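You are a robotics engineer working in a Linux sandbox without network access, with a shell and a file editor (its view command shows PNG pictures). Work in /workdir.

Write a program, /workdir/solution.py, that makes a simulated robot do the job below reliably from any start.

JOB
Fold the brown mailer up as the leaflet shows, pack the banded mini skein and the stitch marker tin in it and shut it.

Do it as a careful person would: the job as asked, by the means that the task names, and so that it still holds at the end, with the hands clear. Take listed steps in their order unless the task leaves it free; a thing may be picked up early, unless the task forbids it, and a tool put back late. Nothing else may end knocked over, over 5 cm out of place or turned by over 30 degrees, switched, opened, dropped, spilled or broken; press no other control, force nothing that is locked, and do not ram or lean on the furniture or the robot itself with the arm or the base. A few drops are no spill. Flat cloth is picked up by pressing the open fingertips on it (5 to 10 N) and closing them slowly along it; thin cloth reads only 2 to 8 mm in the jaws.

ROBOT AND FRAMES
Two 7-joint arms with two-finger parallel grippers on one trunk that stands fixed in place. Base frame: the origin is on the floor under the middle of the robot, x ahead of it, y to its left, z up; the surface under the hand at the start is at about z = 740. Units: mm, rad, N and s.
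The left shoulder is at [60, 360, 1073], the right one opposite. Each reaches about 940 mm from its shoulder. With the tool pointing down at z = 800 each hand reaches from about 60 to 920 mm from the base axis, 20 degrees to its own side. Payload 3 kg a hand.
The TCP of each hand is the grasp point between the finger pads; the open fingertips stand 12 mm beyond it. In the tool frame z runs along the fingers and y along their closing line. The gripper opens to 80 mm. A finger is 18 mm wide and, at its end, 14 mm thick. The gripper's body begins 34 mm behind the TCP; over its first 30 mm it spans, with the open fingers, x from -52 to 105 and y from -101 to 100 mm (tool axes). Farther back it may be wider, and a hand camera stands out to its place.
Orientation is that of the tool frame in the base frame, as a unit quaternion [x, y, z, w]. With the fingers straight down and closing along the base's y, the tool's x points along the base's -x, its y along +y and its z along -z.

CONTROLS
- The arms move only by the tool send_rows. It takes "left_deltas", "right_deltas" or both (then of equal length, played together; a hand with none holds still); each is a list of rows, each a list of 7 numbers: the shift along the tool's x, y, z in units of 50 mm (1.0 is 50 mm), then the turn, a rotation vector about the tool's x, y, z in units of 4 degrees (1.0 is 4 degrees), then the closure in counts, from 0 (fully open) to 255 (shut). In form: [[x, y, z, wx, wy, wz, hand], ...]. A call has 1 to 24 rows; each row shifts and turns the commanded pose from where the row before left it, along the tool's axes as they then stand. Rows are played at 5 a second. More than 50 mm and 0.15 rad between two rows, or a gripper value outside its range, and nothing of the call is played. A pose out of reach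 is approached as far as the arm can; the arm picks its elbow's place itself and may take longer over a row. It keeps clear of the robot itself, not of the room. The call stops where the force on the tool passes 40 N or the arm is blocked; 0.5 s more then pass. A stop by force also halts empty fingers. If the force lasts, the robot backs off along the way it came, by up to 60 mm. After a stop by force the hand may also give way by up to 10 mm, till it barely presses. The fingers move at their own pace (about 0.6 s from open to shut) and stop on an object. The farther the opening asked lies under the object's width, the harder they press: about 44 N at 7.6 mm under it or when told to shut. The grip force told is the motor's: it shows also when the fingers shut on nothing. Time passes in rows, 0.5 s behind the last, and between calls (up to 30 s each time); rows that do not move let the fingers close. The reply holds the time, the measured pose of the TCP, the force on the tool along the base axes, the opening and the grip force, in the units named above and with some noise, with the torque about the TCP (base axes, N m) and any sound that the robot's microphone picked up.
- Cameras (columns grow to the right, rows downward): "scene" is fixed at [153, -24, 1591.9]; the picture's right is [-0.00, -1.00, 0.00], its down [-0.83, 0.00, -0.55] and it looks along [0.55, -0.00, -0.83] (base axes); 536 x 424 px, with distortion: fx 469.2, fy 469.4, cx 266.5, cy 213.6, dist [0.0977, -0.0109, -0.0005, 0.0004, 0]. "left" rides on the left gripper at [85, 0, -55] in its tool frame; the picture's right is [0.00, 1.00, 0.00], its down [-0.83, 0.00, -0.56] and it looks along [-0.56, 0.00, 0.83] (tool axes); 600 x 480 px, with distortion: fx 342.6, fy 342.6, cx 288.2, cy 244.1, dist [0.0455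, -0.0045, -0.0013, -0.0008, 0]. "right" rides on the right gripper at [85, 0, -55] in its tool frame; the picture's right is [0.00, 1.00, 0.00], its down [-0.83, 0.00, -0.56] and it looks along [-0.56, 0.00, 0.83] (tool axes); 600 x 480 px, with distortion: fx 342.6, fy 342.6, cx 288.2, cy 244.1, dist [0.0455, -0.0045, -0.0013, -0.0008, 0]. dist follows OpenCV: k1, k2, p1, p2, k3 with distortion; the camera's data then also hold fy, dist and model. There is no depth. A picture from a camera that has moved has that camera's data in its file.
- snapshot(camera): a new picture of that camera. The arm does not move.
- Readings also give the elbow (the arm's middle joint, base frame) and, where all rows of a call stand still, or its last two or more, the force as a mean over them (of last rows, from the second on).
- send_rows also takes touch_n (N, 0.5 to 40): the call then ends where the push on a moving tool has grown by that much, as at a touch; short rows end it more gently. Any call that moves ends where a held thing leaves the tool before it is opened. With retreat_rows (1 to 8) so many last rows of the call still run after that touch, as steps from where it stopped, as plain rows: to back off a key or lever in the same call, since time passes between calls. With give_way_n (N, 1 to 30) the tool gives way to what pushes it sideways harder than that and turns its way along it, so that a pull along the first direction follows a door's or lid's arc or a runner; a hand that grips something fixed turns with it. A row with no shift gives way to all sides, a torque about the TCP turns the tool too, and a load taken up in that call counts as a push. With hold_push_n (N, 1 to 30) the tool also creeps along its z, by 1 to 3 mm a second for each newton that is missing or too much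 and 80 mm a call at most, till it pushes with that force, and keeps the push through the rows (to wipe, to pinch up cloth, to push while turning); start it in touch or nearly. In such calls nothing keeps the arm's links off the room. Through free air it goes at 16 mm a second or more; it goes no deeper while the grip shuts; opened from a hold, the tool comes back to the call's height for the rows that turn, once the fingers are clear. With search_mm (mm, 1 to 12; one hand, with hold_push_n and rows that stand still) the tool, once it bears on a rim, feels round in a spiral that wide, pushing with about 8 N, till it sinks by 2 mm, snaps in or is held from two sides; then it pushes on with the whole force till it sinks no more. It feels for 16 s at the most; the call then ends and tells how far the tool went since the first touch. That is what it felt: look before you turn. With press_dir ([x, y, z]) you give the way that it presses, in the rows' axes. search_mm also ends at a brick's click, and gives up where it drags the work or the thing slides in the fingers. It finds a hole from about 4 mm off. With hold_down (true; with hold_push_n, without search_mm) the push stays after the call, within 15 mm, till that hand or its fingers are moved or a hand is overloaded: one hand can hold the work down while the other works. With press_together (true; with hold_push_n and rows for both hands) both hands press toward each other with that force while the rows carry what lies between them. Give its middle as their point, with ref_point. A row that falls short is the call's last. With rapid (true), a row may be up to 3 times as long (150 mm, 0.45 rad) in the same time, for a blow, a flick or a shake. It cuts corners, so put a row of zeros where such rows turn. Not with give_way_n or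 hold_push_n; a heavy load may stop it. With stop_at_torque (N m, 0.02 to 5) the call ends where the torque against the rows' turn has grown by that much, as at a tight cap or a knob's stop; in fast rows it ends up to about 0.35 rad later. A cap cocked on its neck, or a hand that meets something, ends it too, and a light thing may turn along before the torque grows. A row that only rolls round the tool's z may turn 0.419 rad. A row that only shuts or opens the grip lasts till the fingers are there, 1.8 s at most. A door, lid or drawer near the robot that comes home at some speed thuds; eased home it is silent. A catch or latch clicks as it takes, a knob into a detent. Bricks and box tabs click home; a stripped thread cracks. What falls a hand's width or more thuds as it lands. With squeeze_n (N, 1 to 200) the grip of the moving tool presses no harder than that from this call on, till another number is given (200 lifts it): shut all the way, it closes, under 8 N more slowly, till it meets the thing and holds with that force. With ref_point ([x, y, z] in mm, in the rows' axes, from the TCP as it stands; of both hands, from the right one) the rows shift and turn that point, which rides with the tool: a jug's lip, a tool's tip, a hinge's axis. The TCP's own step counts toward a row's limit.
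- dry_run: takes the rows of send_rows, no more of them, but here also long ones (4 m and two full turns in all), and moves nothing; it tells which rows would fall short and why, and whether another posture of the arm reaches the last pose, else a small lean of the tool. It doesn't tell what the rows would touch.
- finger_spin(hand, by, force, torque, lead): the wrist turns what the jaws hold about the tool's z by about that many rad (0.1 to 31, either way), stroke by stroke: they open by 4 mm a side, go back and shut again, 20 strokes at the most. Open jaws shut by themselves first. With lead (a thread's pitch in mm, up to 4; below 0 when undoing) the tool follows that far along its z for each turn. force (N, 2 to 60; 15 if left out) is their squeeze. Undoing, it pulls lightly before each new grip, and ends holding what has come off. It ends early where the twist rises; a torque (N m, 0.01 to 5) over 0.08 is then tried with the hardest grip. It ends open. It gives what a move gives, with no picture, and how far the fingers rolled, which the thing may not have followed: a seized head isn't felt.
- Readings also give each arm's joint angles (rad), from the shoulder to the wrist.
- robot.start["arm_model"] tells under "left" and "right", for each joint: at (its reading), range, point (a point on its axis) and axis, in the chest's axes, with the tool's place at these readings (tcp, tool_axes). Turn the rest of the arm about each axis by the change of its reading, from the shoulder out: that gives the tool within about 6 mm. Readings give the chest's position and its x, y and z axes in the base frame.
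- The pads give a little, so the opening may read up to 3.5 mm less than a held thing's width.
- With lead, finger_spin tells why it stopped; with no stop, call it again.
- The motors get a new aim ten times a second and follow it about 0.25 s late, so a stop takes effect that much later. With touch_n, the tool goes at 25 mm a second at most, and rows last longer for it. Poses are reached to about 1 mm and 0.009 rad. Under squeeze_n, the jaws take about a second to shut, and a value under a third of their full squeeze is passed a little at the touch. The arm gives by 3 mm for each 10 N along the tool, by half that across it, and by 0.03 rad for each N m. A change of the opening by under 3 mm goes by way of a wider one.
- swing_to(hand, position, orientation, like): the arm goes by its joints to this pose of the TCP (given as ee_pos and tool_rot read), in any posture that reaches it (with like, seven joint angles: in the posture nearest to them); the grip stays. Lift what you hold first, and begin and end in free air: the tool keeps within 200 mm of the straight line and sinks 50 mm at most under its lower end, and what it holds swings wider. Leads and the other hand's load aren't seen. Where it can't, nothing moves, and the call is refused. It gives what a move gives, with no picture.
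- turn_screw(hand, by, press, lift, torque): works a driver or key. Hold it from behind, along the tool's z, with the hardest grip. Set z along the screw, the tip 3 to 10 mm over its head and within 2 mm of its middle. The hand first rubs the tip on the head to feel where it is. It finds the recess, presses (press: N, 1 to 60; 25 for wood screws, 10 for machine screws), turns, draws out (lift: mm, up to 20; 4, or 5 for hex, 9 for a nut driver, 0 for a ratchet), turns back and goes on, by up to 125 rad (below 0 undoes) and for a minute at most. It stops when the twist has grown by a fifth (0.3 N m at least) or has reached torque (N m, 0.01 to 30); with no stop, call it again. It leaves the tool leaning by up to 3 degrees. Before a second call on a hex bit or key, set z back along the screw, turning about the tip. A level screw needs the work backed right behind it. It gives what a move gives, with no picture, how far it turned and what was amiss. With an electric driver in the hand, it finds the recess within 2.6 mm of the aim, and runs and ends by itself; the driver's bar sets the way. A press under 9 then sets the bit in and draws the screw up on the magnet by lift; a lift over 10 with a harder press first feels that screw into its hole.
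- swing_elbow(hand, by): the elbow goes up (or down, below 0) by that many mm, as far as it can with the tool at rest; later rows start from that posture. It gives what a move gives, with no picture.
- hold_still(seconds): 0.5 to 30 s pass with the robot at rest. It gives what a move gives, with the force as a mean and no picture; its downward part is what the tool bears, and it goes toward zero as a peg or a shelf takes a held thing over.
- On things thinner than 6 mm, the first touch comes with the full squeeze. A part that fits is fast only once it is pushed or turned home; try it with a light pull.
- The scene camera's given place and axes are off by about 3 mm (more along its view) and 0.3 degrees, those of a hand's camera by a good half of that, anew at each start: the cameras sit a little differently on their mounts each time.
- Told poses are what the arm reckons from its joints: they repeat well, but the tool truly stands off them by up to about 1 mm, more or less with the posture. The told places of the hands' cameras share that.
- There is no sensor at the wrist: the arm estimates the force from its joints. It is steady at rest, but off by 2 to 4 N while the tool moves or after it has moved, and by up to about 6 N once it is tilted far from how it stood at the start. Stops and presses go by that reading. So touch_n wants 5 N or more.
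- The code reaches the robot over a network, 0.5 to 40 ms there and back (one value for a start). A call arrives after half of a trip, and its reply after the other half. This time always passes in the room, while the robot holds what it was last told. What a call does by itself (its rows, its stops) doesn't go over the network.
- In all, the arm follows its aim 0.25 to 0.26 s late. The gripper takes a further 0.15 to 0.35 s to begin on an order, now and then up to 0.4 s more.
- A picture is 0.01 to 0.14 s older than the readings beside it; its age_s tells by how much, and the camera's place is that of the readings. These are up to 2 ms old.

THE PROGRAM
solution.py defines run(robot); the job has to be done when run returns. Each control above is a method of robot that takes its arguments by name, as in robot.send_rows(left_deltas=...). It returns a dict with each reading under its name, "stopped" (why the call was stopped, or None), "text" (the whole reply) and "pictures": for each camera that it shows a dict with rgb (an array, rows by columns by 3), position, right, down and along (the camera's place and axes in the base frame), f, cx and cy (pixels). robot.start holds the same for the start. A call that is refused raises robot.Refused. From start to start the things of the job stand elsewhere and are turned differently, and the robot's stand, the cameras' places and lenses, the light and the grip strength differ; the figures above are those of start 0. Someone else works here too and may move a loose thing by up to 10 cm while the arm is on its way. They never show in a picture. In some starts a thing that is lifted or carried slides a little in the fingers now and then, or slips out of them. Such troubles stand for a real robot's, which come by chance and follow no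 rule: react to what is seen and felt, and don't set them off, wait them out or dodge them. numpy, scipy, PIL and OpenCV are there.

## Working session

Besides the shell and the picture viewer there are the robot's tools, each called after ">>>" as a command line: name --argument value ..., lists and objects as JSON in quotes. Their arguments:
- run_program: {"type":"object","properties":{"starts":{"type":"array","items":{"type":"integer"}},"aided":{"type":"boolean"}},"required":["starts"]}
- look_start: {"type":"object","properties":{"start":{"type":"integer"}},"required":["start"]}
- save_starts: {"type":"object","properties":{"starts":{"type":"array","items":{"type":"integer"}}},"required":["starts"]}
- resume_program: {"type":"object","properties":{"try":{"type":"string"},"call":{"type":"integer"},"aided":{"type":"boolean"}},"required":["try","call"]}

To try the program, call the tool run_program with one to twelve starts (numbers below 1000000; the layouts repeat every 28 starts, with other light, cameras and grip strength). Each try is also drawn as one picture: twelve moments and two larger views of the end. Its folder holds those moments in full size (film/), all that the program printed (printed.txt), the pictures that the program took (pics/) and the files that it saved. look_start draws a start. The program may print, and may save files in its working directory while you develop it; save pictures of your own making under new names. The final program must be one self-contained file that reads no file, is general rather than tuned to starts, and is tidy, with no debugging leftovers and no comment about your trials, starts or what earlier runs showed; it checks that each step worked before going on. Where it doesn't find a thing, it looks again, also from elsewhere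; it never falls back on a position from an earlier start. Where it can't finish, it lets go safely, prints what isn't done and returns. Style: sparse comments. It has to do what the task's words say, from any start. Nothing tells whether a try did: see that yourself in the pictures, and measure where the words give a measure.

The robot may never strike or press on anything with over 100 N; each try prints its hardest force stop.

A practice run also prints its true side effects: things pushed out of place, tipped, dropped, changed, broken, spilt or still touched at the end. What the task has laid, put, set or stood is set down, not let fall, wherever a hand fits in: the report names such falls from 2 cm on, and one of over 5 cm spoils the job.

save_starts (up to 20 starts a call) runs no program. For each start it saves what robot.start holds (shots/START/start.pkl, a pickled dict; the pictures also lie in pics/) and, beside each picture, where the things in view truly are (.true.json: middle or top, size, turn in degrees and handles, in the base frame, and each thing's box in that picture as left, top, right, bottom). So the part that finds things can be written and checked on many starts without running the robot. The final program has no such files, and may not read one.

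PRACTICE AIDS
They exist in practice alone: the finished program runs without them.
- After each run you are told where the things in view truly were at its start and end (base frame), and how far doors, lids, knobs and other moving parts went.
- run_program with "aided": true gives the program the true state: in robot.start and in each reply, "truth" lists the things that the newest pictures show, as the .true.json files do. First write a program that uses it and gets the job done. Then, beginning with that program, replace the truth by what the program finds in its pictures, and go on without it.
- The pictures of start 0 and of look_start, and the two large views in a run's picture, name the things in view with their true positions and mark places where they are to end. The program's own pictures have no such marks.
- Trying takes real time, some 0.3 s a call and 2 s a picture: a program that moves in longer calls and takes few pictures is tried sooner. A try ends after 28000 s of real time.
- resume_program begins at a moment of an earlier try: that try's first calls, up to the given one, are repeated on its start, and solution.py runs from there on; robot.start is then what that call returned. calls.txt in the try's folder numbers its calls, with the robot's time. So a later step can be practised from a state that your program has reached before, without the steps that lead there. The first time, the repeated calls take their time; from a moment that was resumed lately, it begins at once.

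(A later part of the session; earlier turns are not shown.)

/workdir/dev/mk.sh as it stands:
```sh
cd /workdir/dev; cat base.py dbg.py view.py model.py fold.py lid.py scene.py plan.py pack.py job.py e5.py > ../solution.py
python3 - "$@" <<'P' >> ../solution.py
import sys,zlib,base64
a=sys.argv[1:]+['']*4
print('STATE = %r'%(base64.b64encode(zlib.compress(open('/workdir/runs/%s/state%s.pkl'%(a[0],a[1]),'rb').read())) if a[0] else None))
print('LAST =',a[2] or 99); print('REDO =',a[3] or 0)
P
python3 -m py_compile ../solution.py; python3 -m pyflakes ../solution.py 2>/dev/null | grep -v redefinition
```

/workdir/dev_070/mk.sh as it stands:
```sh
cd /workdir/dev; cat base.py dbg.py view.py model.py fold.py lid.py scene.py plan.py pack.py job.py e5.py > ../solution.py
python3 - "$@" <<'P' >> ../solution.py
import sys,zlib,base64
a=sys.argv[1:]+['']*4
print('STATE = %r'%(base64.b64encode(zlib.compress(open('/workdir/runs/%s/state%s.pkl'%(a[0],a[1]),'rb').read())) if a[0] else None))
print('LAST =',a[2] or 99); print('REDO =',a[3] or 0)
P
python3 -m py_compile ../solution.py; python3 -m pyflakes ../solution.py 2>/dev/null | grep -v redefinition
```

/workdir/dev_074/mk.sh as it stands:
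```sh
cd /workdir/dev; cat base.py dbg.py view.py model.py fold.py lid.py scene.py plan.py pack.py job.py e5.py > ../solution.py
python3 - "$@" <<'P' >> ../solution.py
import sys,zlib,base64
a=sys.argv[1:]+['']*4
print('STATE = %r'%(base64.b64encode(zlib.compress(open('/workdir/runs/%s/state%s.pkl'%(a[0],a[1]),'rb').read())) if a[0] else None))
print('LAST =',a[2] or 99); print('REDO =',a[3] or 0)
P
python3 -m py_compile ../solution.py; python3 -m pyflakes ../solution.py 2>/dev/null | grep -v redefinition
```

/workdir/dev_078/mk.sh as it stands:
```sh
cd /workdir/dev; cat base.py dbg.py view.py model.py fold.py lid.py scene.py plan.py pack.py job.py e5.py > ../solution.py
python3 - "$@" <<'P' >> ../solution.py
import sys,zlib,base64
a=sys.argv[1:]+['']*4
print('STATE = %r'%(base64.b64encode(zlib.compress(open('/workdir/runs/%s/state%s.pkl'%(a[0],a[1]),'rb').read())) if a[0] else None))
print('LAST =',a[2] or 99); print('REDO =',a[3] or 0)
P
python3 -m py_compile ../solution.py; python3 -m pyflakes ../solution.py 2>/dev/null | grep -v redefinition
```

View /workdir/runs/088_start333490/film.png

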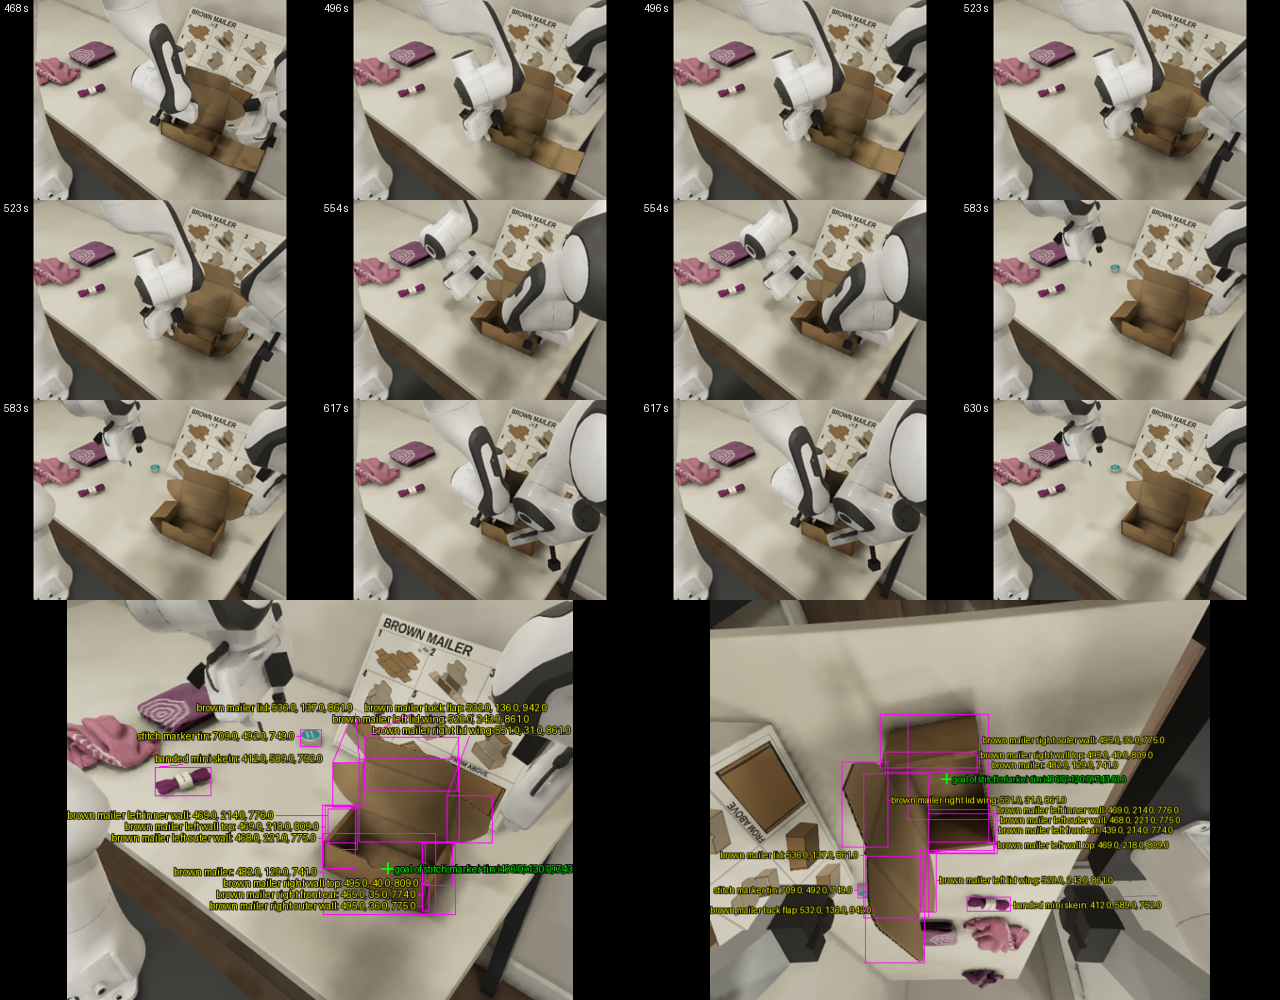

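```bash
cd /workdir; sh dev/mk.sh; wc -l solution.py
```

```text
1766 solution.py
```

>>> run_program --starts '[558862,69965,496720,315814,425689,742622,37753,603551]'

```text
start 558862: the program ran to its end; ended at 791 s after 388 calls; force stops 0; side effects: none; picture: runs/089_start558862/film.png
truly, at the start (base frame, mm): brown mailer middle [411.0, 291.0, 741.0], turned -53.0 degrees; banded mini skein middle [412.0, 589.0, 752.0], turned -20.0 degrees; brown mailer inside top [414.0, 294.0, 743.0], turned -53.0 degrees; stitch marker tin middle [389.0, 12.0, 749.0], turned 51.0 degrees; brown mailer right inner wall middle [531.0, 132.0, 741.0], turned to 0.0 degrees (shut 90.0, open 0.0); brown mailer right wall top middle [509.0, 160.0, 741.0], turned to 0.0 degrees (shut 90.0, open 0.0); brown mailer right front ear middle [411.0, 149.0, 741.0], turned to -0.0 degrees (shut 90.0, open 0.0); brown mailer right outer wall middle [487.0, 190.0, 741.0], turned to -0.0 degrees (shut 90.0, open 0.0); brown mailer right back ear middle [548.0, 252.0, 741.0], turned to 0.0 degrees (shut 90.0, open 0.0); brown mailer front wall middle [341.0, 239.0, 741.0], turned to 0.0 degrees (shut 90.0, open 0.0); brown mailer left inner wall middle [290.0, 451.0, 741.0], turned to 0.0 degrees (shut 90.0, open 0.0); brown mailer left wall top middle [312.0, 422.0, 741.0], turned to 0.0 degrees (shut 90.0, open 0.0); brown mailer left back ear middle [411.0, 434.0, 741.0], turned to 0.0 degrees (shut 90.0, open 0.0); brown mailer left outer wall middle [334.0, 393.0, 741.0], turned to -0.0 degrees (shut 90.0, open 0.0); brown mailer left lid wing middle [485.0, 481.0, 741.0], turned to 0.0 degrees (shut 90.0, open 0.0); brown mailer right lid wing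 middle [613.0, 310.0, 741.0], turned to 0.0 degrees (shut 90.0, open 0.0)
truly, at the end (base frame, mm): brown mailer left wall top middle [455.0, 222.0, 809.0], turned to 88.2 degrees (shut 90.0, open 0.0); brown mailer right wall top middle [489.0, 45.0, 809.0], turned to 89.1 degrees (shut 90.0, open 0.0); brown mailer left lid wing middle [460.0, 214.0, 782.0], turned to 92.3 degrees (shut 90.0, open 0.0); brown mailer left outer wall middle [454.0, 226.0, 775.0], turned to 89.6 degrees (shut 90.0, open 0.0); brown mailer left front ear middle [425.0, 217.0, 774.0], turned to 89.5 degrees (shut 90.0, open 0.0); brown mailer left inner wall middle [456.0, 219.0, 776.0], turned to 91.2 degrees (shut 90.0, open 0.0); brown mailer right front ear middle [459.0, 39.0, 774.0], turned to 89.5 degrees (shut 90.0, open 0.0); brown mailer right lid wing middle [491.0, 55.0, 782.0], turned to 93.1 degrees (shut 90.0, open 0.0); brown mailer right outer wall middle [490.0, 42.0, 775.0], turned to 89.6 degrees (shut 90.0, open 0.0); brown mailer right inner wall middle [488.0, 49.0, 776.0], turned to 90.3 degrees (shut 90.0, open 0.0); brown mailer lid middle [475.0, 134.0, 807.0], turned to 92.6 degrees (shut 90.0, open 0.0); brown mailer tuck flap middle [423.0, 124.0, 775.0], turned to 86.8 degrees (shut 90.0, open 0.0); brown mailer front wall middle [418.0, 123.0, 775.0], turned to 88.4 degrees (shut 90.0, open 0.0); brown mailer back wall middle [526.0, 144.0, 775.0], turned to 89.0 degrees (shut 90.0, open 0.0); mailer leaflet middle [806.0, 224.0, 873.0], turned -95.0 degrees
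truly, parts that move: brown mailer right inner wall turns from 90 (shut) to 0 (open) degrees: 0 at the start, -0.2 to 127 on the way, 90.3 at the end; brown mailer right wall top turns from 90 (shut) to 0 (open) degrees: 0 at the start, -4 to 90.5 on the way, 89.1 at the end; brown mailer right front ear turns from 90 (shut) to 0 (open) degrees: -0 at the start, -40.8 to 158 on the way, 89.5 at the end; brown mailer right outer wall turns from 90 (shut) to 0 (open) degrees: -0 at the start, -0 to 90.5 on the way, 89.6 at the end; brown mailer right back ear turns from 90 (shut) to 0 (open) degrees: 0 at the start, 0 to 140.6 on the way, 89.5 at the end; brown mailer front wall turns from 90 (shut) to 0 (open) degrees: 0 at the start, 0 to 151.5 on the way, 88.4 at the end; brown mailer left inner wall turns from 90 (shut) to 0 (open) degrees: 0 at the start, 0 to 131 on the way, 91.2 at the end; brown mailer left wall top turns from 90 (shut) to 0 (open) degrees: 0 at the start, -3.9 to 89.9 on the way, 88.2 at the end
The mailer is folded, packed and shut.

start 69965: the program ran to its end; ended at 771 s after 370 calls; force stops 0; side effects: none; picture: runs/089_start69965/film.png
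truly, at the start (base frame, mm): brown mailer middle [448.0, 319.0, 741.0], turned -60.0 degrees; banded mini skein middle [392.0, 657.0, 752.0], turned 38.0 degrees; brown mailer inside top [452.0, 321.0, 743.0], turned -60.0 degrees; stitch marker tin middle [613.0, 5.0, 749.0], turned 104.0 degrees; brown mailer left outer wall middle [384.0, 429.0, 741.0], turned to -0.0 degrees (shut 90.0, open 0.0); brown mailer left wall top middle [366.0, 461.0, 741.0], turned to 0.0 degrees (shut 90.0, open 0.0); brown mailer left inner wall middle [348.0, 492.0, 741.0], turned to 0.0 degrees (shut 90.0, open 0.0); brown mailer left front ear middle [317.0, 374.0, 741.0], turned to -0.0 degrees (shut 90.0, open 0.0); brown mailer right inner wall middle [549.0, 146.0, 741.0], turned to 0.0 degrees (shut 90.0, open 0.0); brown mailer left back ear middle [466.0, 461.0, 741.0], turned to 0.0 degrees (shut 90.0, open 0.0); brown mailer right wall top middle [531.0, 177.0, 741.0], turned to 0.0 degrees (shut 90.0, open 0.0); brown mailer front wall middle [373.0, 275.0, 741.0], turned to 0.0 degrees (shut 90.0, open 0.0); brown mailer right front ear middle [431.0, 177.0, 741.0], turned to -0.0 degrees (shut 90.0, open 0.0); brown mailer back wall middle [524.0, 363.0, 741.0], turned to -0.0 degrees (shut 90.0, open 0.0); brown mailer right outer wall middle [512.0, 209.0, 741.0], turned to -0.0 degrees (shut 90.0, open 0.0); brown mailer left lid wing middle [545.0, 498.0, 741.0], turned to 0.0 degrees (shut 90.0, open 0.0)
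truly, at the end (base frame, mm): brown mailer left wall top middle [475.0, 260.0, 809.0], turned to 89.1 degrees (shut 90.0, open 0.0); brown mailer right wall top middle [510.0, 83.0, 809.0], turned to 89.1 degrees (shut 90.0, open 0.0); brown mailer left front ear middle [445.0, 253.0, 774.0], turned to 89.5 degrees (shut 90.0, open 0.0); brown mailer left lid wing middle [481.0, 251.0, 782.0], turned to 92.3 degrees (shut 90.0, open 0.0); brown mailer left outer wall middle [474.0, 263.0, 775.0], turned to 89.6 degrees (shut 90.0, open 0.0); brown mailer right front ear middle [480.0, 77.0, 774.0], turned to 89.5 degrees (shut 90.0, open 0.0); brown mailer left inner wall middle [476.0, 256.0, 776.0], turned to 90.3 degrees (shut 90.0, open 0.0); brown mailer right outer wall middle [511.0, 79.0, 775.0], turned to 89.6 degrees (shut 90.0, open 0.0); brown mailer right lid wing middle [513.0, 92.0, 782.0], turned to 91.2 degrees (shut 90.0, open 0.0); brown mailer right inner wall middle [510.0, 86.0, 776.0], turned to 90.2 degrees (shut 90.0, open 0.0); brown mailer lid middle [496.0, 172.0, 806.0], turned to 93.5 degrees (shut 90.0, open 0.0); brown mailer front wall middle [439.0, 160.0, 775.0], turned to 88.1 degrees (shut 90.0, open 0.0); brown mailer tuck flap middle [444.0, 161.0, 774.0], turned to 85.8 degrees (shut 90.0, open 0.0); brown mailer back wall middle [546.0, 182.0, 775.0], turned to 88.7 degrees (shut 90.0, open 0.0)
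truly, parts that move: brown mailer left outer wall turns from 90 (shut) to 0 (open) degrees: -0 at the start, -0 to 90.9 on the way, 89.6 at the end; brown mailer left wall top turns from 90 (shut) to 0 (open) degrees: 0 at the start, -3.9 to 94.6 on the way, 89.1 at the end; brown mailer left inner wall turns from 90 (shut) to 0 (open) degrees: 0 at the start, 0 to 116.7 on the way, 90.3 at the end; brown mailer left front ear turns from 90 (shut) to 0 (open) degrees: -0 at the start, -27.9 to 155.7 on the way, 89.5 at the end; brown mailer right inner wall turns from 90 (shut) to 0 (open) degrees: 0 at the start, -0.1 to 114.9 on the way, 90.2 at the end; brown mailer left back ear turns from 90 (shut) to 0 (open) degrees: 0 at the start, -1.6 to 141.7 on the way, 89.5 at the end; brown mailer right wall top turns from 90 (shut) to 0 (open) degrees: 0 at the start, -3.8 to 97.9 on the way, 89.1 at the end; brown mailer front wall turns from 90 (shut) to 0 (open) degrees: 0 at the start, 0 to 148.5 on the way, 88.1 at the end
The mailer is folded, packed and shut.

start 496720: the program ran to its end; ended at 833 s after 414 calls; force stops 1, the hardest at 40 N; side effects: banded mini skein was let fall 3 cm into its place; picture: runs/089_start496720/film.png
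truly, at the start (base frame, mm): brown mailer middle [579.0, -9.0, 741.0], turned -148.0 degrees; banded mini skein middle [851.0, 205.0, 752.0], turned 93.0 degrees; brown mailer inside top [581.0, -12.0, 743.0], turned -148.0 degrees; stitch marker tin middle [481.0, -245.0, 749.0], turned -168.0 degrees; brown mailer right lid wing middle [581.0, -212.0, 741.0], turned to 0.0 degrees (shut 90.0, open 0.0); brown mailer left front ear middle [629.0, 125.0, 741.0], turned to -0.0 degrees (shut 90.0, open 0.0); brown mailer right back ear middle [528.0, -142.0, 741.0], turned to 0.0 degrees (shut 90.0, open 0.0); brown mailer lid middle [671.0, -155.0, 741.0], turned to -0.0 degrees (shut 90.0, open 0.0); brown mailer tuck flap middle [715.0, -225.0, 741.0], turned to -0.0 degrees (shut 90.0, open 0.0); brown mailer left inner wall middle [748.0, 98.0, 741.0], turned to 0.0 degrees (shut 90.0, open 0.0); brown mailer back wall middle [626.0, -83.0, 741.0], turned to -0.0 degrees (shut 90.0, open 0.0); brown mailer left wall top middle [718.0, 79.0, 741.0], turned to 0.0 degrees (shut 90.0, open 0.0); brown mailer left outer wall middle [686.0, 59.0, 741.0], turned to -0.0 degrees (shut 90.0, open 0.0); brown mailer front wall middle [532.0, 65.0, 741.0], turned to 0.0 degrees (shut 90.0, open 0.0); brown mailer right outer wall middle [471.0, -76.0, 741.0], turned to -0.0 degrees (shut 90.0, open 0.0); brown mailer left lid wing middle [762.0, -98.0, 741.0], turned to 0.0 degrees (shut 90.0, open 0.0)
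truly, at the end (base frame, mm): brown mailer right wall top middle [484.0, -202.0, 809.0], turned to 88.8 degrees (shut 90.0, open 0.0); brown mailer left wall top middle [534.0, -28.0, 809.0], turned to 89.9 degrees (shut 90.0, open 0.0); brown mailer right lid wing middle [490.0, -194.0, 782.0], turned to 92.5 degrees (shut 90.0, open 0.0); brown mailer right outer wall middle [483.0, -205.0, 775.0], turned to 89.6 degrees (shut 90.0, open 0.0); brown mailer left front ear middle [505.0, -20.0, 774.0], turned to 89.5 degrees (shut 90.0, open 0.0); brown mailer right inner wall middle [485.0, -198.0, 776.0], turned to 90.6 degrees (shut 90.0, open 0.0); brown mailer left lid wing middle [535.0, -38.0, 782.0], turned to 92.6 degrees (shut 90.0, open 0.0); brown mailer left outer wall middle [535.0, -25.0, 775.0], turned to 89.6 degrees (shut 90.0, open 0.0); brown mailer left inner wall middle [533.0, -32.0, 776.0], turned to 89.5 degrees (shut 90.0, open 0.0); brown mailer lid middle [511.0, -116.0, 807.0], turned to 92.6 degrees (shut 90.0, open 0.0); brown mailer front wall middle [457.0, -100.0, 775.0], turned to 89.6 degrees (shut 90.0, open 0.0); brown mailer tuck flap middle [461.0, -101.0, 775.0], turned to 86.9 degrees (shut 90.0, open 0.0); brown mailer back wall middle [561.0, -130.0, 775.0], turned to 89.3 degrees (shut 90.0, open 0.0)
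truly, parts that move: brown mailer right lid wing turns from 90 (shut) to 0 (open) degrees: 0 at the start, -0.9 to 157.9 on the way, 92.5 at the end; brown mailer left front ear turns from 90 (shut) to 0 (open) degrees: -0 at the start, -44.8 to 160.1 on the way, 89.5 at the end; brown mailer right back ear turns from 90 (shut) to 0 (open) degrees: 0 at the start, -0.4 to 141.2 on the way, 89.5 at the end; brown mailer lid turns from 90 (shut) to 0 (open) degrees: -0 at the start, -16.2 to 92.6 on the way, 92.6 at the end; brown mailer tuck flap turns from 90 (shut) to 0 (open) degrees: -0 at the start, -9.7 to 115.2 on the way, 86.9 at the end; brown mailer left inner wall turns from 90 (shut) to 0 (open) degrees: 0 at the start, 0 to 109.1 on the way, 89.5 at the end; brown mailer back wall turns from 90 (shut) to 0 (open) degrees: -0 at the start, -0.1 to 134.5 on the way, 89.3 at the end; brown mailer left wall top turns from 90 (shut) to 0 (open) degrees: 0 at the start, -3 to 98.1 on the way, 89.9 at the end
Hitch: the tin was moved
The mailer is folded, packed and shut.

start 315814: the program ran to its end; ended at 812 s after 402 calls; force stops 3, the hardest at 40 N; side effects: none; picture: runs/089_start315814/film.png
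truly, at the start (base frame, mm): brown mailer middle [529.0, -101.0, 741.0], turned -166.0 degrees; banded mini skein middle [795.0, 112.0, 752.0], turned -84.0 degrees; brown mailer inside top [530.0, -104.0, 743.0], turned -166.0 degrees; brown mailer right lid wing middle [468.0, -295.0, 741.0], turned to 0.0 degrees (shut 90.0, open 0.0); brown mailer tuck flap middle [591.0, -349.0, 741.0], turned to -0.0 degrees (shut 90.0, open 0.0); brown mailer lid middle [571.0, -269.0, 741.0], turned to -0.0 degrees (shut 90.0, open 0.0); brown mailer right back ear middle [440.0, -212.0, 741.0], turned to 0.0 degrees (shut 90.0, open 0.0); brown mailer back wall middle [551.0, -186.0, 741.0], turned to -0.0 degrees (shut 90.0, open 0.0); brown mailer left lid wing middle [675.0, -243.0, 741.0], turned to 0.0 degrees (shut 90.0, open 0.0); brown mailer left front ear middle [619.0, 11.0, 741.0], turned to -0.0 degrees (shut 90.0, open 0.0); brown mailer left back ear middle [661.0, -156.0, 741.0], turned to 0.0 degrees (shut 90.0, open 0.0); brown mailer right outer wall middle [406.0, -131.0, 741.0], turned to -0.0 degrees (shut 90.0, open 0.0); brown mailer front wall middle [508.0, -16.0, 741.0], turned to 0.0 degrees (shut 90.0, open 0.0); brown mailer left outer wall middle [653.0, -70.0, 741.0], turned to -0.0 degrees (shut 90.0, open 0.0); brown mailer left wall top middle [688.0, -61.0, 741.0], turned to 0.0 degrees (shut 90.0, open 0.0); brown mailer left inner wall middle [723.0, -52.0, 741.0], turned to 0.0 degrees (shut 90.0, open 0.0)
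truly, at the end (base frame, mm): brown mailer right wall top middle [475.0, -242.0, 809.0], turned to 87.8 degrees (shut 90.0, open 0.0); brown mailer left wall top middle [511.0, -65.0, 809.0], turned to 89.4 degrees (shut 90.0, open 0.0); brown mailer right front ear middle [445.0, -236.0, 774.0], turned to 89.5 degrees (shut 90.0, open 0.0); brown mailer right lid wing middle [481.0, -235.0, 782.0], turned to 89.1 degrees (shut 90.0, open 0.0); brown mailer right outer wall middle [475.0, -245.0, 775.0], turned to 89.6 degrees (shut 90.0, open 0.0); brown mailer left front ear middle [480.0, -59.0, 774.0], turned to 89.5 degrees (shut 90.0, open 0.0); brown mailer right inner wall middle [476.0, -238.0, 776.0], turned to 91.6 degrees (shut 90.0, open 0.0); brown mailer left lid wing middle [513.0, -75.0, 782.0], turned to 92.6 degrees (shut 90.0, open 0.0); brown mailer left outer wall middle [511.0, -62.0, 775.0], turned to 89.6 degrees (shut 90.0, open 0.0); brown mailer left inner wall middle [510.0, -69.0, 776.0], turned to 90.0 degrees (shut 90.0, open 0.0); brown mailer lid middle [496.0, -154.0, 807.0], turned to 93.0 degrees (shut 90.0, open 0.0); brown mailer front wall middle [439.0, -143.0, 775.0], turned to 87.8 degrees (shut 90.0, open 0.0); brown mailer tuck flap middle [444.0, -144.0, 775.0], turned to 86.3 degrees (shut 90.0, open 0.0); brown mailer back wall middle [547.0, -164.0, 775.0], turned to 88.9 degrees (shut 90.0, open 0.0)
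truly, parts that move: brown mailer right lid wing turns from 90 (shut) to 0 (open) degrees: 0 at the start, -1.1 to 160.9 on the way, 89.1 at the end; brown mailer tuck flap turns from 90 (shut) to 0 (open) degrees: -0 at the start, -10.3 to 115.5 on the way, 86.3 at the end; brown mailer lid turns from 90 (shut) to 0 (open) degrees: -0 at the start, -16.4 to 93 on the way, 93 at the end; brown mailer right back ear turns from 90 (shut) to 0 (open) degrees: 0 at the start, 0 to 137.9 on the way, 89.5 at the end; brown mailer back wall turns from 90 (shut) to 0 (open) degrees: -0 at the start, -0 to 134 on the way, 88.9 at the end; brown mailer left lid wing turns from 90 (shut) to 0 (open) degrees: 0 at the start, 0 to 158.7 on the way, 92.6 at the end; brown mailer left front ear turns from 90 (shut) to 0 (open) degrees: -0 at the start, -39.4 to 158.3 on the way, 89.5 at the end; brown mailer left back ear turns from 90 (shut) to 0 (open) degrees: 0 at the start, 0 to 141.2 on the way, 89.5 at the end
The mailer is folded, packed and shut.

start 425689: the program ran to its end; ended at 805 s after 402 calls; force stops 2, the hardest at 40 N; side effects: none; picture: runs/089_start425689/film.png
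truly, at the start (base frame, mm): brown mailer middle [569.0, -4.0, 741.0], turned -112.0 degrees; banded mini skein middle [791.0, 233.0, 752.0], turned 112.0 degrees; brown mailer inside top [573.0, -6.0, 743.0], turned -112.0 degrees; stitch marker tin middle [374.0, -194.0, 749.0], turned -20.0 degrees; brown mailer left front ear middle [532.0, 133.0, 741.0], turned to -0.0 degrees (shut 90.0, open 0.0); brown mailer left inner wall middle [644.0, 181.0, 741.0], turned to 0.0 degrees (shut 90.0, open 0.0); brown mailer left wall top middle [630.0, 148.0, 741.0], turned to 0.0 degrees (shut 90.0, open 0.0); brown mailer left outer wall middle [616.0, 114.0, 741.0], turned to -0.0 degrees (shut 90.0, open 0.0); brown mailer right inner wall middle [494.0, -190.0, 741.0], turned to 0.0 degrees (shut 90.0, open 0.0); brown mailer right wall top middle [508.0, -156.0, 741.0], turned to 0.0 degrees (shut 90.0, open 0.0); brown mailer right outer wall middle [522.0, -122.0, 741.0], turned to -0.0 degrees (shut 90.0, open 0.0); brown mailer front wall middle [488.0, 28.0, 741.0], turned to 0.0 degrees (shut 90.0, open 0.0); brown mailer right back ear middle [607.0, -142.0, 741.0], turned to 0.0 degrees (shut 90.0, open 0.0); brown mailer left back ear middle [691.0, 69.0, 741.0], turned to 0.0 degrees (shut 90.0, open 0.0); brown mailer right front ear middle [447.0, -78.0, 741.0], turned to -0.0 degrees (shut 90.0, open 0.0); brown mailer right lid wing middle [690.0, -168.0, 741.0], turned to 0.0 degrees (shut 90.0, open 0.0)
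truly, at the end (base frame, mm): brown mailer right wall top middle [479.0, -243.0, 809.0], turned to 89.6 degrees (shut 90.0, open 0.0); brown mailer left wall top middle [515.0, -67.0, 809.0], turned to 89.4 degrees (shut 90.0, open 0.0); brown mailer right lid wing middle [486.0, -236.0, 782.0], turned to 91.9 degrees (shut 90.0, open 0.0); brown mailer right outer wall middle [478.0, -247.0, 775.0], turned to 89.6 degrees (shut 90.0, open 0.0); brown mailer right inner wall middle [480.0, -240.0, 776.0], turned to 89.8 degrees (shut 90.0, open 0.0); brown mailer left outer wall middle [516.0, -63.0, 775.0], turned to 89.6 degrees (shut 90.0, open 0.0); brown mailer left lid wing middle [518.0, -77.0, 782.0], turned to 93.0 degrees (shut 90.0, open 0.0); brown mailer left inner wall middle [514.0, -70.0, 776.0], turned to 90.0 degrees (shut 90.0, open 0.0); brown mailer lid middle [501.0, -156.0, 806.0], turned to 94.1 degrees (shut 90.0, open 0.0); brown mailer front wall middle [444.0, -144.0, 775.0], turned to 89.7 degrees (shut 90.0, open 0.0); brown mailer tuck flap middle [448.0, -145.0, 774.0], turned to 85.2 degrees (shut 90.0, open 0.0); brown mailer back wall middle [551.0, -166.0, 775.0], turned to 88.2 degrees (shut 90.0, open 0.0)
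truly, parts that move: brown mailer left front ear turns from 90 (shut) to 0 (open) degrees: -0 at the start, -44.8 to 159.5 on the way, 89.5 at the end; brown mailer left inner wall turns from 90 (shut) to 0 (open) degrees: 0 at the start, 0 to 116.7 on the way, 90 at the end; brown mailer left wall top turns from 90 (shut) to 0 (open) degrees: 0 at the start, -1.7 to 96.7 on the way, 89.4 at the end; brown mailer left outer wall turns from 90 (shut) to 0 (open) degrees: -0 at the start, -0.1 to 90.5 on the way, 89.6 at the end; brown mailer right inner wall turns from 90 (shut) to 0 (open) degrees: 0 at the start, 0 to 131.3 on the way, 89.8 at the end; brown mailer right wall top turns from 90 (shut) to 0 (open) degrees: 0 at the start, -3.9 to 91.2 on the way, 89.6 at the end; brown mailer right outer wall turns from 90 (shut) to 0 (open) degrees: -0 at the start, -0 to 90.5 on the way, 89.6 at the end; brown mailer front wall turns from 90 (shut) to 0 (open) degrees: 0 at the start, -0.2 to 152.5 on the way, 89.7 at the end
Hitch: the tin was moved
The mailer is folded, packed and shut.

start 742622: the program ran to its end; ended at 804 s after 397 calls; force stops 0; side effects: none; picture: runs/089_start742622/film.png
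truly, at the start (base frame, mm): brown mailer middle [436.0, -5.0, 741.0], turned -104.0 degrees; banded mini skein middle [365.0, 265.0, 752.0], turned 109.0 degrees; brown mailer inside top [439.0, -6.0, 743.0], turned -104.0 degrees; stitch marker tin middle [548.0, -237.0, 749.0], turned 150.0 degrees; brown mailer left inner wall middle [482.0, 189.0, 741.0], turned to 0.0 degrees (shut 90.0, open 0.0); brown mailer left wall top middle [474.0, 154.0, 741.0], turned to 0.0 degrees (shut 90.0, open 0.0); brown mailer right back ear middle [492.0, -136.0, 741.0], turned to 0.0 degrees (shut 90.0, open 0.0); brown mailer right lid wing middle [579.0, -150.0, 741.0], turned to 0.0 degrees (shut 90.0, open 0.0); brown mailer left outer wall middle [465.0, 118.0, 741.0], turned to -0.0 degrees (shut 90.0, open 0.0); brown mailer left back ear middle [546.0, 85.0, 741.0], turned to 0.0 degrees (shut 90.0, open 0.0); brown mailer right wall top middle [397.0, -165.0, 741.0], turned to 0.0 degrees (shut 90.0, open 0.0); brown mailer right outer wall middle [406.0, -129.0, 741.0], turned to -0.0 degrees (shut 90.0, open 0.0); brown mailer right inner wall middle [389.0, -200.0, 741.0], turned to 0.0 degrees (shut 90.0, open 0.0); brown mailer left lid wing middle [629.0, 58.0, 741.0], turned to 0.0 degrees (shut 90.0, open 0.0); brown mailer left front ear middle [379.0, 126.0, 741.0], turned to -0.0 degrees (shut 90.0, open 0.0); brown mailer back wall middle [521.0, -26.0, 741.0], turned to -0.0 degrees (shut 90.0, open 0.0)
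truly, at the end (base frame, mm): brown mailer right wall top middle [475.0, -242.0, 809.0], turned to 88.9 degrees (shut 90.0, open 0.0); brown mailer left wall top middle [508.0, -64.0, 809.0], turned to 88.3 degrees (shut 90.0, open 0.0); brown mailer right lid wing middle [481.0, -235.0, 782.0], turned to 89.4 degrees (shut 90.0, open 0.0); brown mailer right outer wall middle [474.0, -245.0, 775.0], turned to 89.6 degrees (shut 90.0, open 0.0); brown mailer right inner wall middle [476.0, -238.0, 776.0], turned to 90.5 degrees (shut 90.0, open 0.0); brown mailer left outer wall middle [508.0, -61.0, 775.0], turned to 89.6 degrees (shut 90.0, open 0.0); brown mailer left lid wing middle [510.0, -75.0, 782.0], turned to 92.8 degrees (shut 90.0, open 0.0); brown mailer left inner wall middle [507.0, -68.0, 776.0], turned to 91.1 degrees (shut 90.0, open 0.0); brown mailer lid middle [494.0, -154.0, 806.0], turned to 93.6 degrees (shut 90.0, open 0.0); brown mailer front wall middle [438.0, -143.0, 775.0], turned to 89.6 degrees (shut 90.0, open 0.0); brown mailer tuck flap middle [442.0, -144.0, 774.0], turned to 85.8 degrees (shut 90.0, open 0.0); brown mailer back wall middle [545.0, -163.0, 775.0], turned to 88.8 degrees (shut 90.0, open 0.0); mailer leaflet middle [843.0, 5.0, 873.0], turned -90.0 degrees
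truly, parts that move: brown mailer left inner wall turns from 90 (shut) to 0 (open) degrees: 0 at the start, 0 to 130.3 on the way, 91.1 at the end; brown mailer left wall top turns from 90 (shut) to 0 (open) degrees: 0 at the start, -4 to 89.6 on the way, 88.3 at the end; brown mailer right back ear turns from 90 (shut) to 0 (open) degrees: 0 at the start, -0.8 to 142.4 on the way, 89.5 at the end; brown mailer right lid wing turns from 90 (shut) to 0 (open) degrees: 0 at the start, -1.8 to 161 on the way, 89.4 at the end; brown mailer left outer wall turns from 90 (shut) to 0 (open) degrees: -0 at the start, -0 to 90.5 on the way, 89.6 at the end; brown mailer left back ear turns from 90 (shut) to 0 (open) degrees: 0 at the start, -0.8 to 141.9 on the way, 89.5 at the end; brown mailer right wall top turns from 90 (shut) to 0 (open) degrees: 0 at the start, -4 to 90.6 on the way, 88.9 at the end; brown mailer right outer wall turns from 90 (shut) to 0 (open) degrees: -0 at the start, -0 to 90.6 on the way, 89.6 at the end
Hitch: the tin is not gripped where it should be
The mailer is folded, packed and shut.

start 37753: the program ran to its end; ended at 822 s after 397 calls; force stops 1, the hardest at 40 N; side effects: none; picture: runs/089_start37753/film.png
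truly, at the start (base frame, mm): brown mailer middle [480.0, 45.0, 741.0], turned 37.0 degrees; banded mini skein middle [624.0, 271.0, 752.0], turned 9.0 degrees; brown mailer inside top [477.0, 48.0, 743.0], turned 37.0 degrees; stitch marker tin middle [420.0, -287.0, 749.0], turned -57.0 degrees; brown mailer right inner wall middle [639.0, 166.0, 741.0], turned to 0.0 degrees (shut 90.0, open 0.0); brown mailer right wall top middle [610.0, 144.0, 741.0], turned to 0.0 degrees (shut 90.0, open 0.0); brown mailer right back ear middle [518.0, 182.0, 741.0], turned to 0.0 degrees (shut 90.0, open 0.0); brown mailer right outer wall middle [581.0, 122.0, 741.0], turned to -0.0 degrees (shut 90.0, open 0.0); brown mailer right lid wing middle [459.0, 247.0, 741.0], turned to 0.0 degrees (shut 90.0, open 0.0); brown mailer left front ear middle [442.0, -93.0, 741.0], turned to -0.0 degrees (shut 90.0, open 0.0); brown mailer front wall middle [533.0, -25.0, 741.0], turned to 0.0 degrees (shut 90.0, open 0.0); brown mailer right front ear middle [623.0, 45.0, 741.0], turned to -0.0 degrees (shut 90.0, open 0.0); brown mailer back wall middle [427.0, 114.0, 741.0], turned to -0.0 degrees (shut 90.0, open 0.0); mailer leaflet middle [861.0, -67.0, 873.0], turned -105.0 degrees; brown mailer lid middle [375.0, 183.0, 741.0], turned to -0.0 degrees (shut 90.0, open 0.0); brown mailer left outer wall middle [379.0, -32.0, 741.0], turned to -0.0 degrees (shut 90.0, open 0.0)
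truly, at the end (base frame, mm): brown mailer right wall top middle [502.0, -207.0, 809.0], turned to 89.0 degrees (shut 90.0, open 0.0); brown mailer left wall top middle [525.0, -28.0, 809.0], turned to 89.6 degrees (shut 90.0, open 0.0); brown mailer right lid wing middle [507.0, -197.0, 782.0], turned to 93.5 degrees (shut 90.0, open 0.0); brown mailer right outer wall middle [501.0, -210.0, 775.0], turned to 89.6 degrees (shut 90.0, open 0.0); brown mailer right inner wall middle [502.0, -203.0, 776.0], turned to 90.4 degrees (shut 90.0, open 0.0); brown mailer left lid wing middle [527.0, -37.0, 782.0], turned to 92.2 degrees (shut 90.0, open 0.0); brown mailer left outer wall middle [525.0, -24.0, 775.0], turned to 89.6 degrees (shut 90.0, open 0.0); brown mailer left inner wall middle [524.0, -31.0, 776.0], turned to 89.8 degrees (shut 90.0, open 0.0); brown mailer lid middle [516.0, -117.0, 807.0], turned to 93.0 degrees (shut 90.0, open 0.0); brown mailer front wall middle [460.0, -110.0, 775.0], turned to 90.0 degrees (shut 90.0, open 0.0); brown mailer tuck flap middle [463.0, -111.0, 775.0], turned to 86.5 degrees (shut 90.0, open 0.0); brown mailer back wall middle [567.0, -124.0, 775.0], turned to 89.1 degrees (shut 90.0, open 0.0)
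truly, parts that move: brown mailer right inner wall turns from 90 (shut) to 0 (open) degrees: 0 at the start, 0 to 127.1 on the way, 90.4 at the end; brown mailer right wall top turns from 90 (shut) to 0 (open) degrees: 0 at the start, -4 to 90.5 on the way, 89 at the end; brown mailer right back ear turns from 90 (shut) to 0 (open) degrees: 0 at the start, 0 to 141.4 on the way, 89.5 at the end; brown mailer right outer wall turns from 90 (shut) to 0 (open) degrees: -0 at the start, -0 to 90.6 on the way, 89.6 at the end; brown mailer right lid wing turns from 90 (shut) to 0 (open) degrees: 0 at the start, -1.1 to 158.6 on the way, 93.5 at the end; brown mailer left front ear turns from 90 (shut) to 0 (open) degrees: -0 at the start, -45.4 to 158 on the way, 89.5 at the end; brown mailer front wall turns from 90 (shut) to 0 (open) degrees: 0 at the start, -0.3 to 152.6 on the way, 90 at the end; brown mailer right front ear turns from 90 (shut) to 0 (open) degrees: -0 at the start, -45.4 to 156.6 on the way, 89.5 at the end
The mailer is folded, packed and shut.

start 603551: the program ran to its end; ended at 752 s after 363 calls; force stops 0; side effects: banded mini skein was let fall 3 cm into its place; picture: runs/089_start603551/film.png
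truly, at the start (base frame, mm): brown mailer middle [601.0, -38.0, 741.0], turned -19.0 degrees; banded mini skein middle [780.0, 256.0, 752.0], turned -46.0 degrees; brown mailer inside top [602.0, -34.0, 743.0], turned -19.0 degrees; stitch marker tin middle [366.0, -315.0, 749.0], turned -62.0 degrees; brown mailer left lid wing middle [556.0, 161.0, 741.0], turned to 0.0 degrees (shut 90.0, open 0.0); mailer leaflet middle [848.0, -350.0, 873.0], turned -133.0 degrees; brown mailer lid middle [657.0, 126.0, 741.0], turned to -0.0 degrees (shut 90.0, open 0.0); brown mailer tuck flap middle [684.0, 204.0, 741.0], turned to -0.0 degrees (shut 90.0, open 0.0); brown mailer right front ear middle [681.0, -156.0, 741.0], turned to -0.0 degrees (shut 90.0, open 0.0); brown mailer front wall middle [573.0, -120.0, 741.0], turned to 0.0 degrees (shut 90.0, open 0.0); brown mailer left back ear middle [521.0, 81.0, 741.0], turned to 0.0 degrees (shut 90.0, open 0.0); brown mailer back wall middle [629.0, 45.0, 741.0], turned to -0.0 degrees (shut 90.0, open 0.0); brown mailer right lid wing middle [758.0, 92.0, 741.0], turned to 0.0 degrees (shut 90.0, open 0.0); brown mailer left front ear middle [465.0, -82.0, 741.0], turned to -0.0 degrees (shut 90.0, open 0.0); brown mailer left outer wall middle [481.0, 3.0, 741.0], turned to -0.0 degrees (shut 90.0, open 0.0); brown mailer right outer wall middle [721.0, -79.0, 741.0], turned to -0.0 degrees (shut 90.0, open 0.0)
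truly, at the end (base frame, mm): brown mailer middle [498.0, -156.0, 741.0], turned -101.0 degrees; brown mailer right wall top middle [481.0, -244.0, 808.0], turned to 90.4 degrees (shut 90.0, open 0.0); brown mailer left wall top middle [514.0, -67.0, 809.0], turned to 89.9 degrees (shut 90.0, open 0.0); brown mailer right lid wing middle [486.0, -236.0, 782.0], turned to 91.9 degrees (shut 90.0, open 0.0); brown mailer right outer wall middle [480.0, -248.0, 775.0], turned to 89.6 degrees (shut 90.0, open 0.0); brown mailer right inner wall middle [481.0, -241.0, 776.0], turned to 89.0 degrees (shut 90.0, open 0.0); brown mailer left lid wing middle [517.0, -77.0, 782.0], turned to 92.4 degrees (shut 90.0, open 0.0); brown mailer left outer wall middle [515.0, -64.0, 775.0], turned to 89.6 degrees (shut 90.0, open 0.0); brown mailer left inner wall middle [514.0, -71.0, 776.0], turned to 89.5 degrees (shut 90.0, open 0.0); brown mailer lid middle [501.0, -156.0, 807.0], turned to 93.2 degrees (shut 90.0, open 0.0); brown mailer tuck flap middle [448.0, -147.0, 775.0], turned to 86.2 degrees (shut 90.0, open 0.0); brown mailer front wall middle [444.0, -146.0, 775.0], turned to 89.6 degrees (shut 90.0, open 0.0); brown mailer back wall middle [551.0, -166.0, 775.0], turned to 88.6 degrees (shut 90.0, open 0.0)
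truly, parts that move: brown mailer left lid wing turns from 90 (shut) to 0 (open) degrees: 0 at the start, 0 to 158.4 on the way, 92.4 at the end; brown mailer lid turns from 90 (shut) to 0 (open) degrees: -0 at the start, -18.1 to 93.2 on the way, 93.2 at the end; brown mailer tuck flap turns from 90 (shut) to 0 (open) degrees: -0 at the start, -10.2 to 114.6 on the way, 86.2 at the end; brown mailer right front ear turns from 90 (shut) to 0 (open) degrees: -0 at the start, -37.5 to 158.3 on the way, 89.5 at the end; brown mailer front wall turns from 90 (shut) to 0 (open) degrees: 0 at the start, 0 to 150.6 on the way, 89.6 at the end; brown mailer left back ear turns from 90 (shut) to 0 (open) degrees: 0 at the start, -1.5 to 141 on the way, 89.5 at the end; brown mailer back wall turns from 90 (shut) to 0 (open) degrees: -0 at the start, -0 to 135.5 on the way, 88.6 at the end; brown mailer right lid wing turns from 90 (shut) to 0 (open) degrees: 0 at the start, -0.4 to 157.1 on the way, 91.9 at the end
The mailer is folded, packed and shut.
```

```bash
cd /workdir; for d in runs/089_*; do echo "== $d"; grep -v DRIFT $d/log.txt | grep -i -E "stop|Hitch" | cut -c1-230; done
```

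```text
== runs/089_start315814
39 73s cage l(424 65 1.2)w0.0 r(651 -250 0.1)w0.0  stopped in row 7 (right hand): the force on the tool passed its limit at 40 N (the readings are from after the stop); the commande
50 90s feel_table l(418 72 0.2)w9.9  stopped in row 12 (left hand): the force on the tool passed its limit at 40 N (the readings are from after the stop); the commande
229 457s lock r(483 -238 26.4)w9.0  stopped in row 2 (right hand): the force on the tool passed its limit at 40 N (the readings are from after the stop); the commande
== runs/089_start37753
43 74s feel_table l(419 293 0.4)w13.9  stopped in row 10 (left hand): the force on the tool passed its limit at 40 N (the readings are from after the stop); the commande
== runs/089_start425689
Hitch: the tin was moved
190 362s feel_table r(466 -397 0.6)w0.0  stopped in row 11 (right hand): the force on the tool passed its limit at 40 N (the readings are from after the stop); the command
235 454s lock r(483 -237 24.0)w9.5  stopped in row 2 (right hand): the force on the tool passed its limit at 40 N (the readings are from after the stop); the commande
== runs/089_start496720
Hitch: the tin was moved
249 490s lock r(481 -199 23.6)w9.4  stopped in row 2 (right hand): the force on the tool passed its limit at 40 N (the readings are from after the stop); the commande
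== runs/089_start558862
217 434s lock l(463 218 23.9)w9.8  stopped in row 4 (left hand): the held thing left the tool; the commanded pose is now the measured one
== runs/089_start603551
== runs/089_start69965
== runs/089_start742622
Hitch: the tin is not gripped where it should be
223 444s lock r(482 -238 24.4)w9.6  stopped in row 4 (right hand): the held thing left the tool; the commanded pose is now the measured one
```

```bash
cd /workdir; cat dev/pack.py
```

```text
# Choosing how to take the skein and the tin

WIDTH = {'skein': 35, 'tin': 48}
BODY = {'skein': corners((-38, 0, 38), (0,), (-17,)), 'tin': A([(0, 0, -17.)])}
HAND = np.vstack([corners((-20, 20), np.linspace(-102, 102, 7), (-34, -118)),
                  corners((-45, 45), (-45, 45), (-120, -200)), [(-52, 0, -44), (98, 0, -48), (114, 0, -68)]])
FOREARM = A([(0, 0, -55)] + [(105 * cos(t), 105 * sin(t), -35) for t in range(0, 360, 45)])
OPEN_BOX = [((0, 0, 0), (110, 70, 85)), ((0, 75, 110), (165, 50, 65)), ((0, 75, 150), (110, 50, 105))]


def arm_points(h, pose):
    """Points of the fingertips (the first eight), the hand and the forearm."""
    p, R, gap = pose
    fingers = corners((-9, 9), (-gap / 2 - 17, -gap / 2 - 3, gap / 2 + 3, gap / 2 + 17), (TIP,))
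    elbow = (wrist(h, pose) + SHOULDER[h]) / 2 + UP * .4 * np.sqrt(over(720 ** 2, stretch(h, pose) ** 2))
    return np.vstack([p + np.vstack([fingers, HAND]) @ R.T] + [q + FOREARM for q in np.linspace(wrist(h, pose), elbow, 7)])


def grips(name, h, packing):
    """Ways to take a thing, as fingertips, rotation and opening in its own frame, each with a cost."""
    if name == 'tin':
        return [(0, A([0, 0, -8. if packing else -12]), down(heading), 62) for heading in range(0, 360, 15)]
    by_an_end = itertools.product((34,), (0, 15, 25, 35), (0, -10, 10), (0, -20, 20, -35, 35))
    holds = [(36, 22, 0, 0)] if packing else [(0, 0, 0, 0), *by_an_end]
    cameras, out = (180,) if packing and h == 'right' else (0, 180), []
    for (off, lean, roll, skew), end, camera in itertools.product(holds, (0, 180), cameras):
        if lean < 25 or not camera:
            gap = 49 + .5 * abs(skew)
            tips = [-off, 0, -14 + 9 * sin(lean) + (gap / 2 + 9) * abs(sin(roll))]
            R = rot('z', end + skew) @ rot('x', roll) @ rot('y', -lean) @ down(camera)
            out.append((.1 * off + .1 * lean + 2 * abs(roll) + .3 * abs(skew), rot('z', end) @ tips, R, gap))
    return out


class Chooser:
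    """Chooses how to take the skein or the tin, and where to put it by."""

    def __init__(self, plan, things, used_grips, box):
        self.plan, self.table, self.things, self.used_grips, self.box = plan, plan.table, things, used_grips, box

    def awkward(self, name, h, pose, box=None):
        points, reach, roll = arm_points(h, pose), stretch(h, pose), abs(twist(h, pose))
        far = max(reach, stretch(h, (pose[0] + UP * (290 if box else 0), pose[1])))
        near = 270 + 100 * over(pose[1][:, 2] @ unit((pose[0] - SHOULDER[h]) * [1, 1, 0]), 0)
        cost = (.02 * abs(reach - 480) + .3 * over(far, 690) + 10 * over(far, 712) + over(near, reach)
                + .02 * roll + 3 * over(roll, 140)
                + 2 * over(8, self.table.room(points)).max() + .1 * over(SIDE[h] * pose[0][1], 0))
        low = points[points[:, 2] < TABLE + 48] * [1, 1, 0] + UP * TABLE
        cost += 3 * over(20, self.table.room(low)).max()
        cost += 15 * sum(np.linalg.norm(p - pose[0]) < 25 and np.trace(R.T @ pose[1]) > 2.75 for p, R, _ in self.used_grips)
        for other, T in self.things.items():
            if other != name:
                apart = np.linalg.norm(points[:8, None, :2] - T.world(BODY[other])[:, :2], axis=2)
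                cost += 3 * over(WIDTH[other] / 2 + 10, apart).max()
        if box:
            local = box.local(points)
            for middle, half in OPEN_BOX:
                cost += 3 * over((A(half) - np.abs(local - middle)).min(1), 0).max()
        return cost

    def picks(self, name, T, packing=False):
        box = self.box or packing and self.plan.work
        return sorted(((cost + self.awkward(name, h, T.at(*grip), box), h, grip)
                       for h in HANDS for cost, *grip in grips(name, h, packing)), key=lambda c: c[0])

    def clearance(self, name, places):
        """How well the thing would lie out of the way, and on the table, at these places."""
        t, points = self.table, A([T.world(BODY[name]) for T in places])
        gaps = [sample(self.plan.free, t.pixel(points)), t.room(points) + 10, t.margin(points) - 10,
                sample(t.bare, t.pixel(points)) + 10]
        gaps += [np.linalg.norm(points - p, axis=2) - 45
                 for other, T in self.things.items() if other != name for p in T.world(BODY[other])]
        return A(gaps).min(2) - WIDTH[name] / 2

    def badly_placed(self, name):
        T = self.things[name]
        return self.clearance(name, [T])[0, 0] < 10 or self.picks(name, T, True)[0][0] > 30

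    def parking(self, name):
        T, (_, h, grip) = self.things[name], self.picks(name, self.things[name])[0]
        spots = grid((550, 50), 560, 16, T.o[2]).reshape(-1, 3)
        reach = np.linalg.norm((spots - SHOULDER[h])[:, :2], axis=1)
        spots = spots[(self.table.margin(spots) > 30) & (np.abs(reach - 540) < 280)]
        places = [Place(p, yaw) for p in spots for yaw in T.yaw + np.arange(0, 360, 45 if name == 'skein' else 90)]
        gaps = self.clearance(name, places)
        costs = (4 * over(20, gaps.min(0)) + .2 * over(50, gaps).sum(0)
                 + [.05 * np.linalg.norm(P.o - T.o) + .03 * abs(wrap(P.yaw - T.yaw)) for P in places])
        best = np.inf, None
        for i in np.argsort(costs):
            cost = costs[i] + (self.awkward(name, h, places[i].at(*grip), self.box) if costs[i] < best[0] else 0)
            if cost < best[0]:
                later = over(self.picks(name, places[i], True)[0][0], 15)
                best = min(best, (cost + later, places[i]), key=lambda c: c[0])
        return h, grip, best[1]
```

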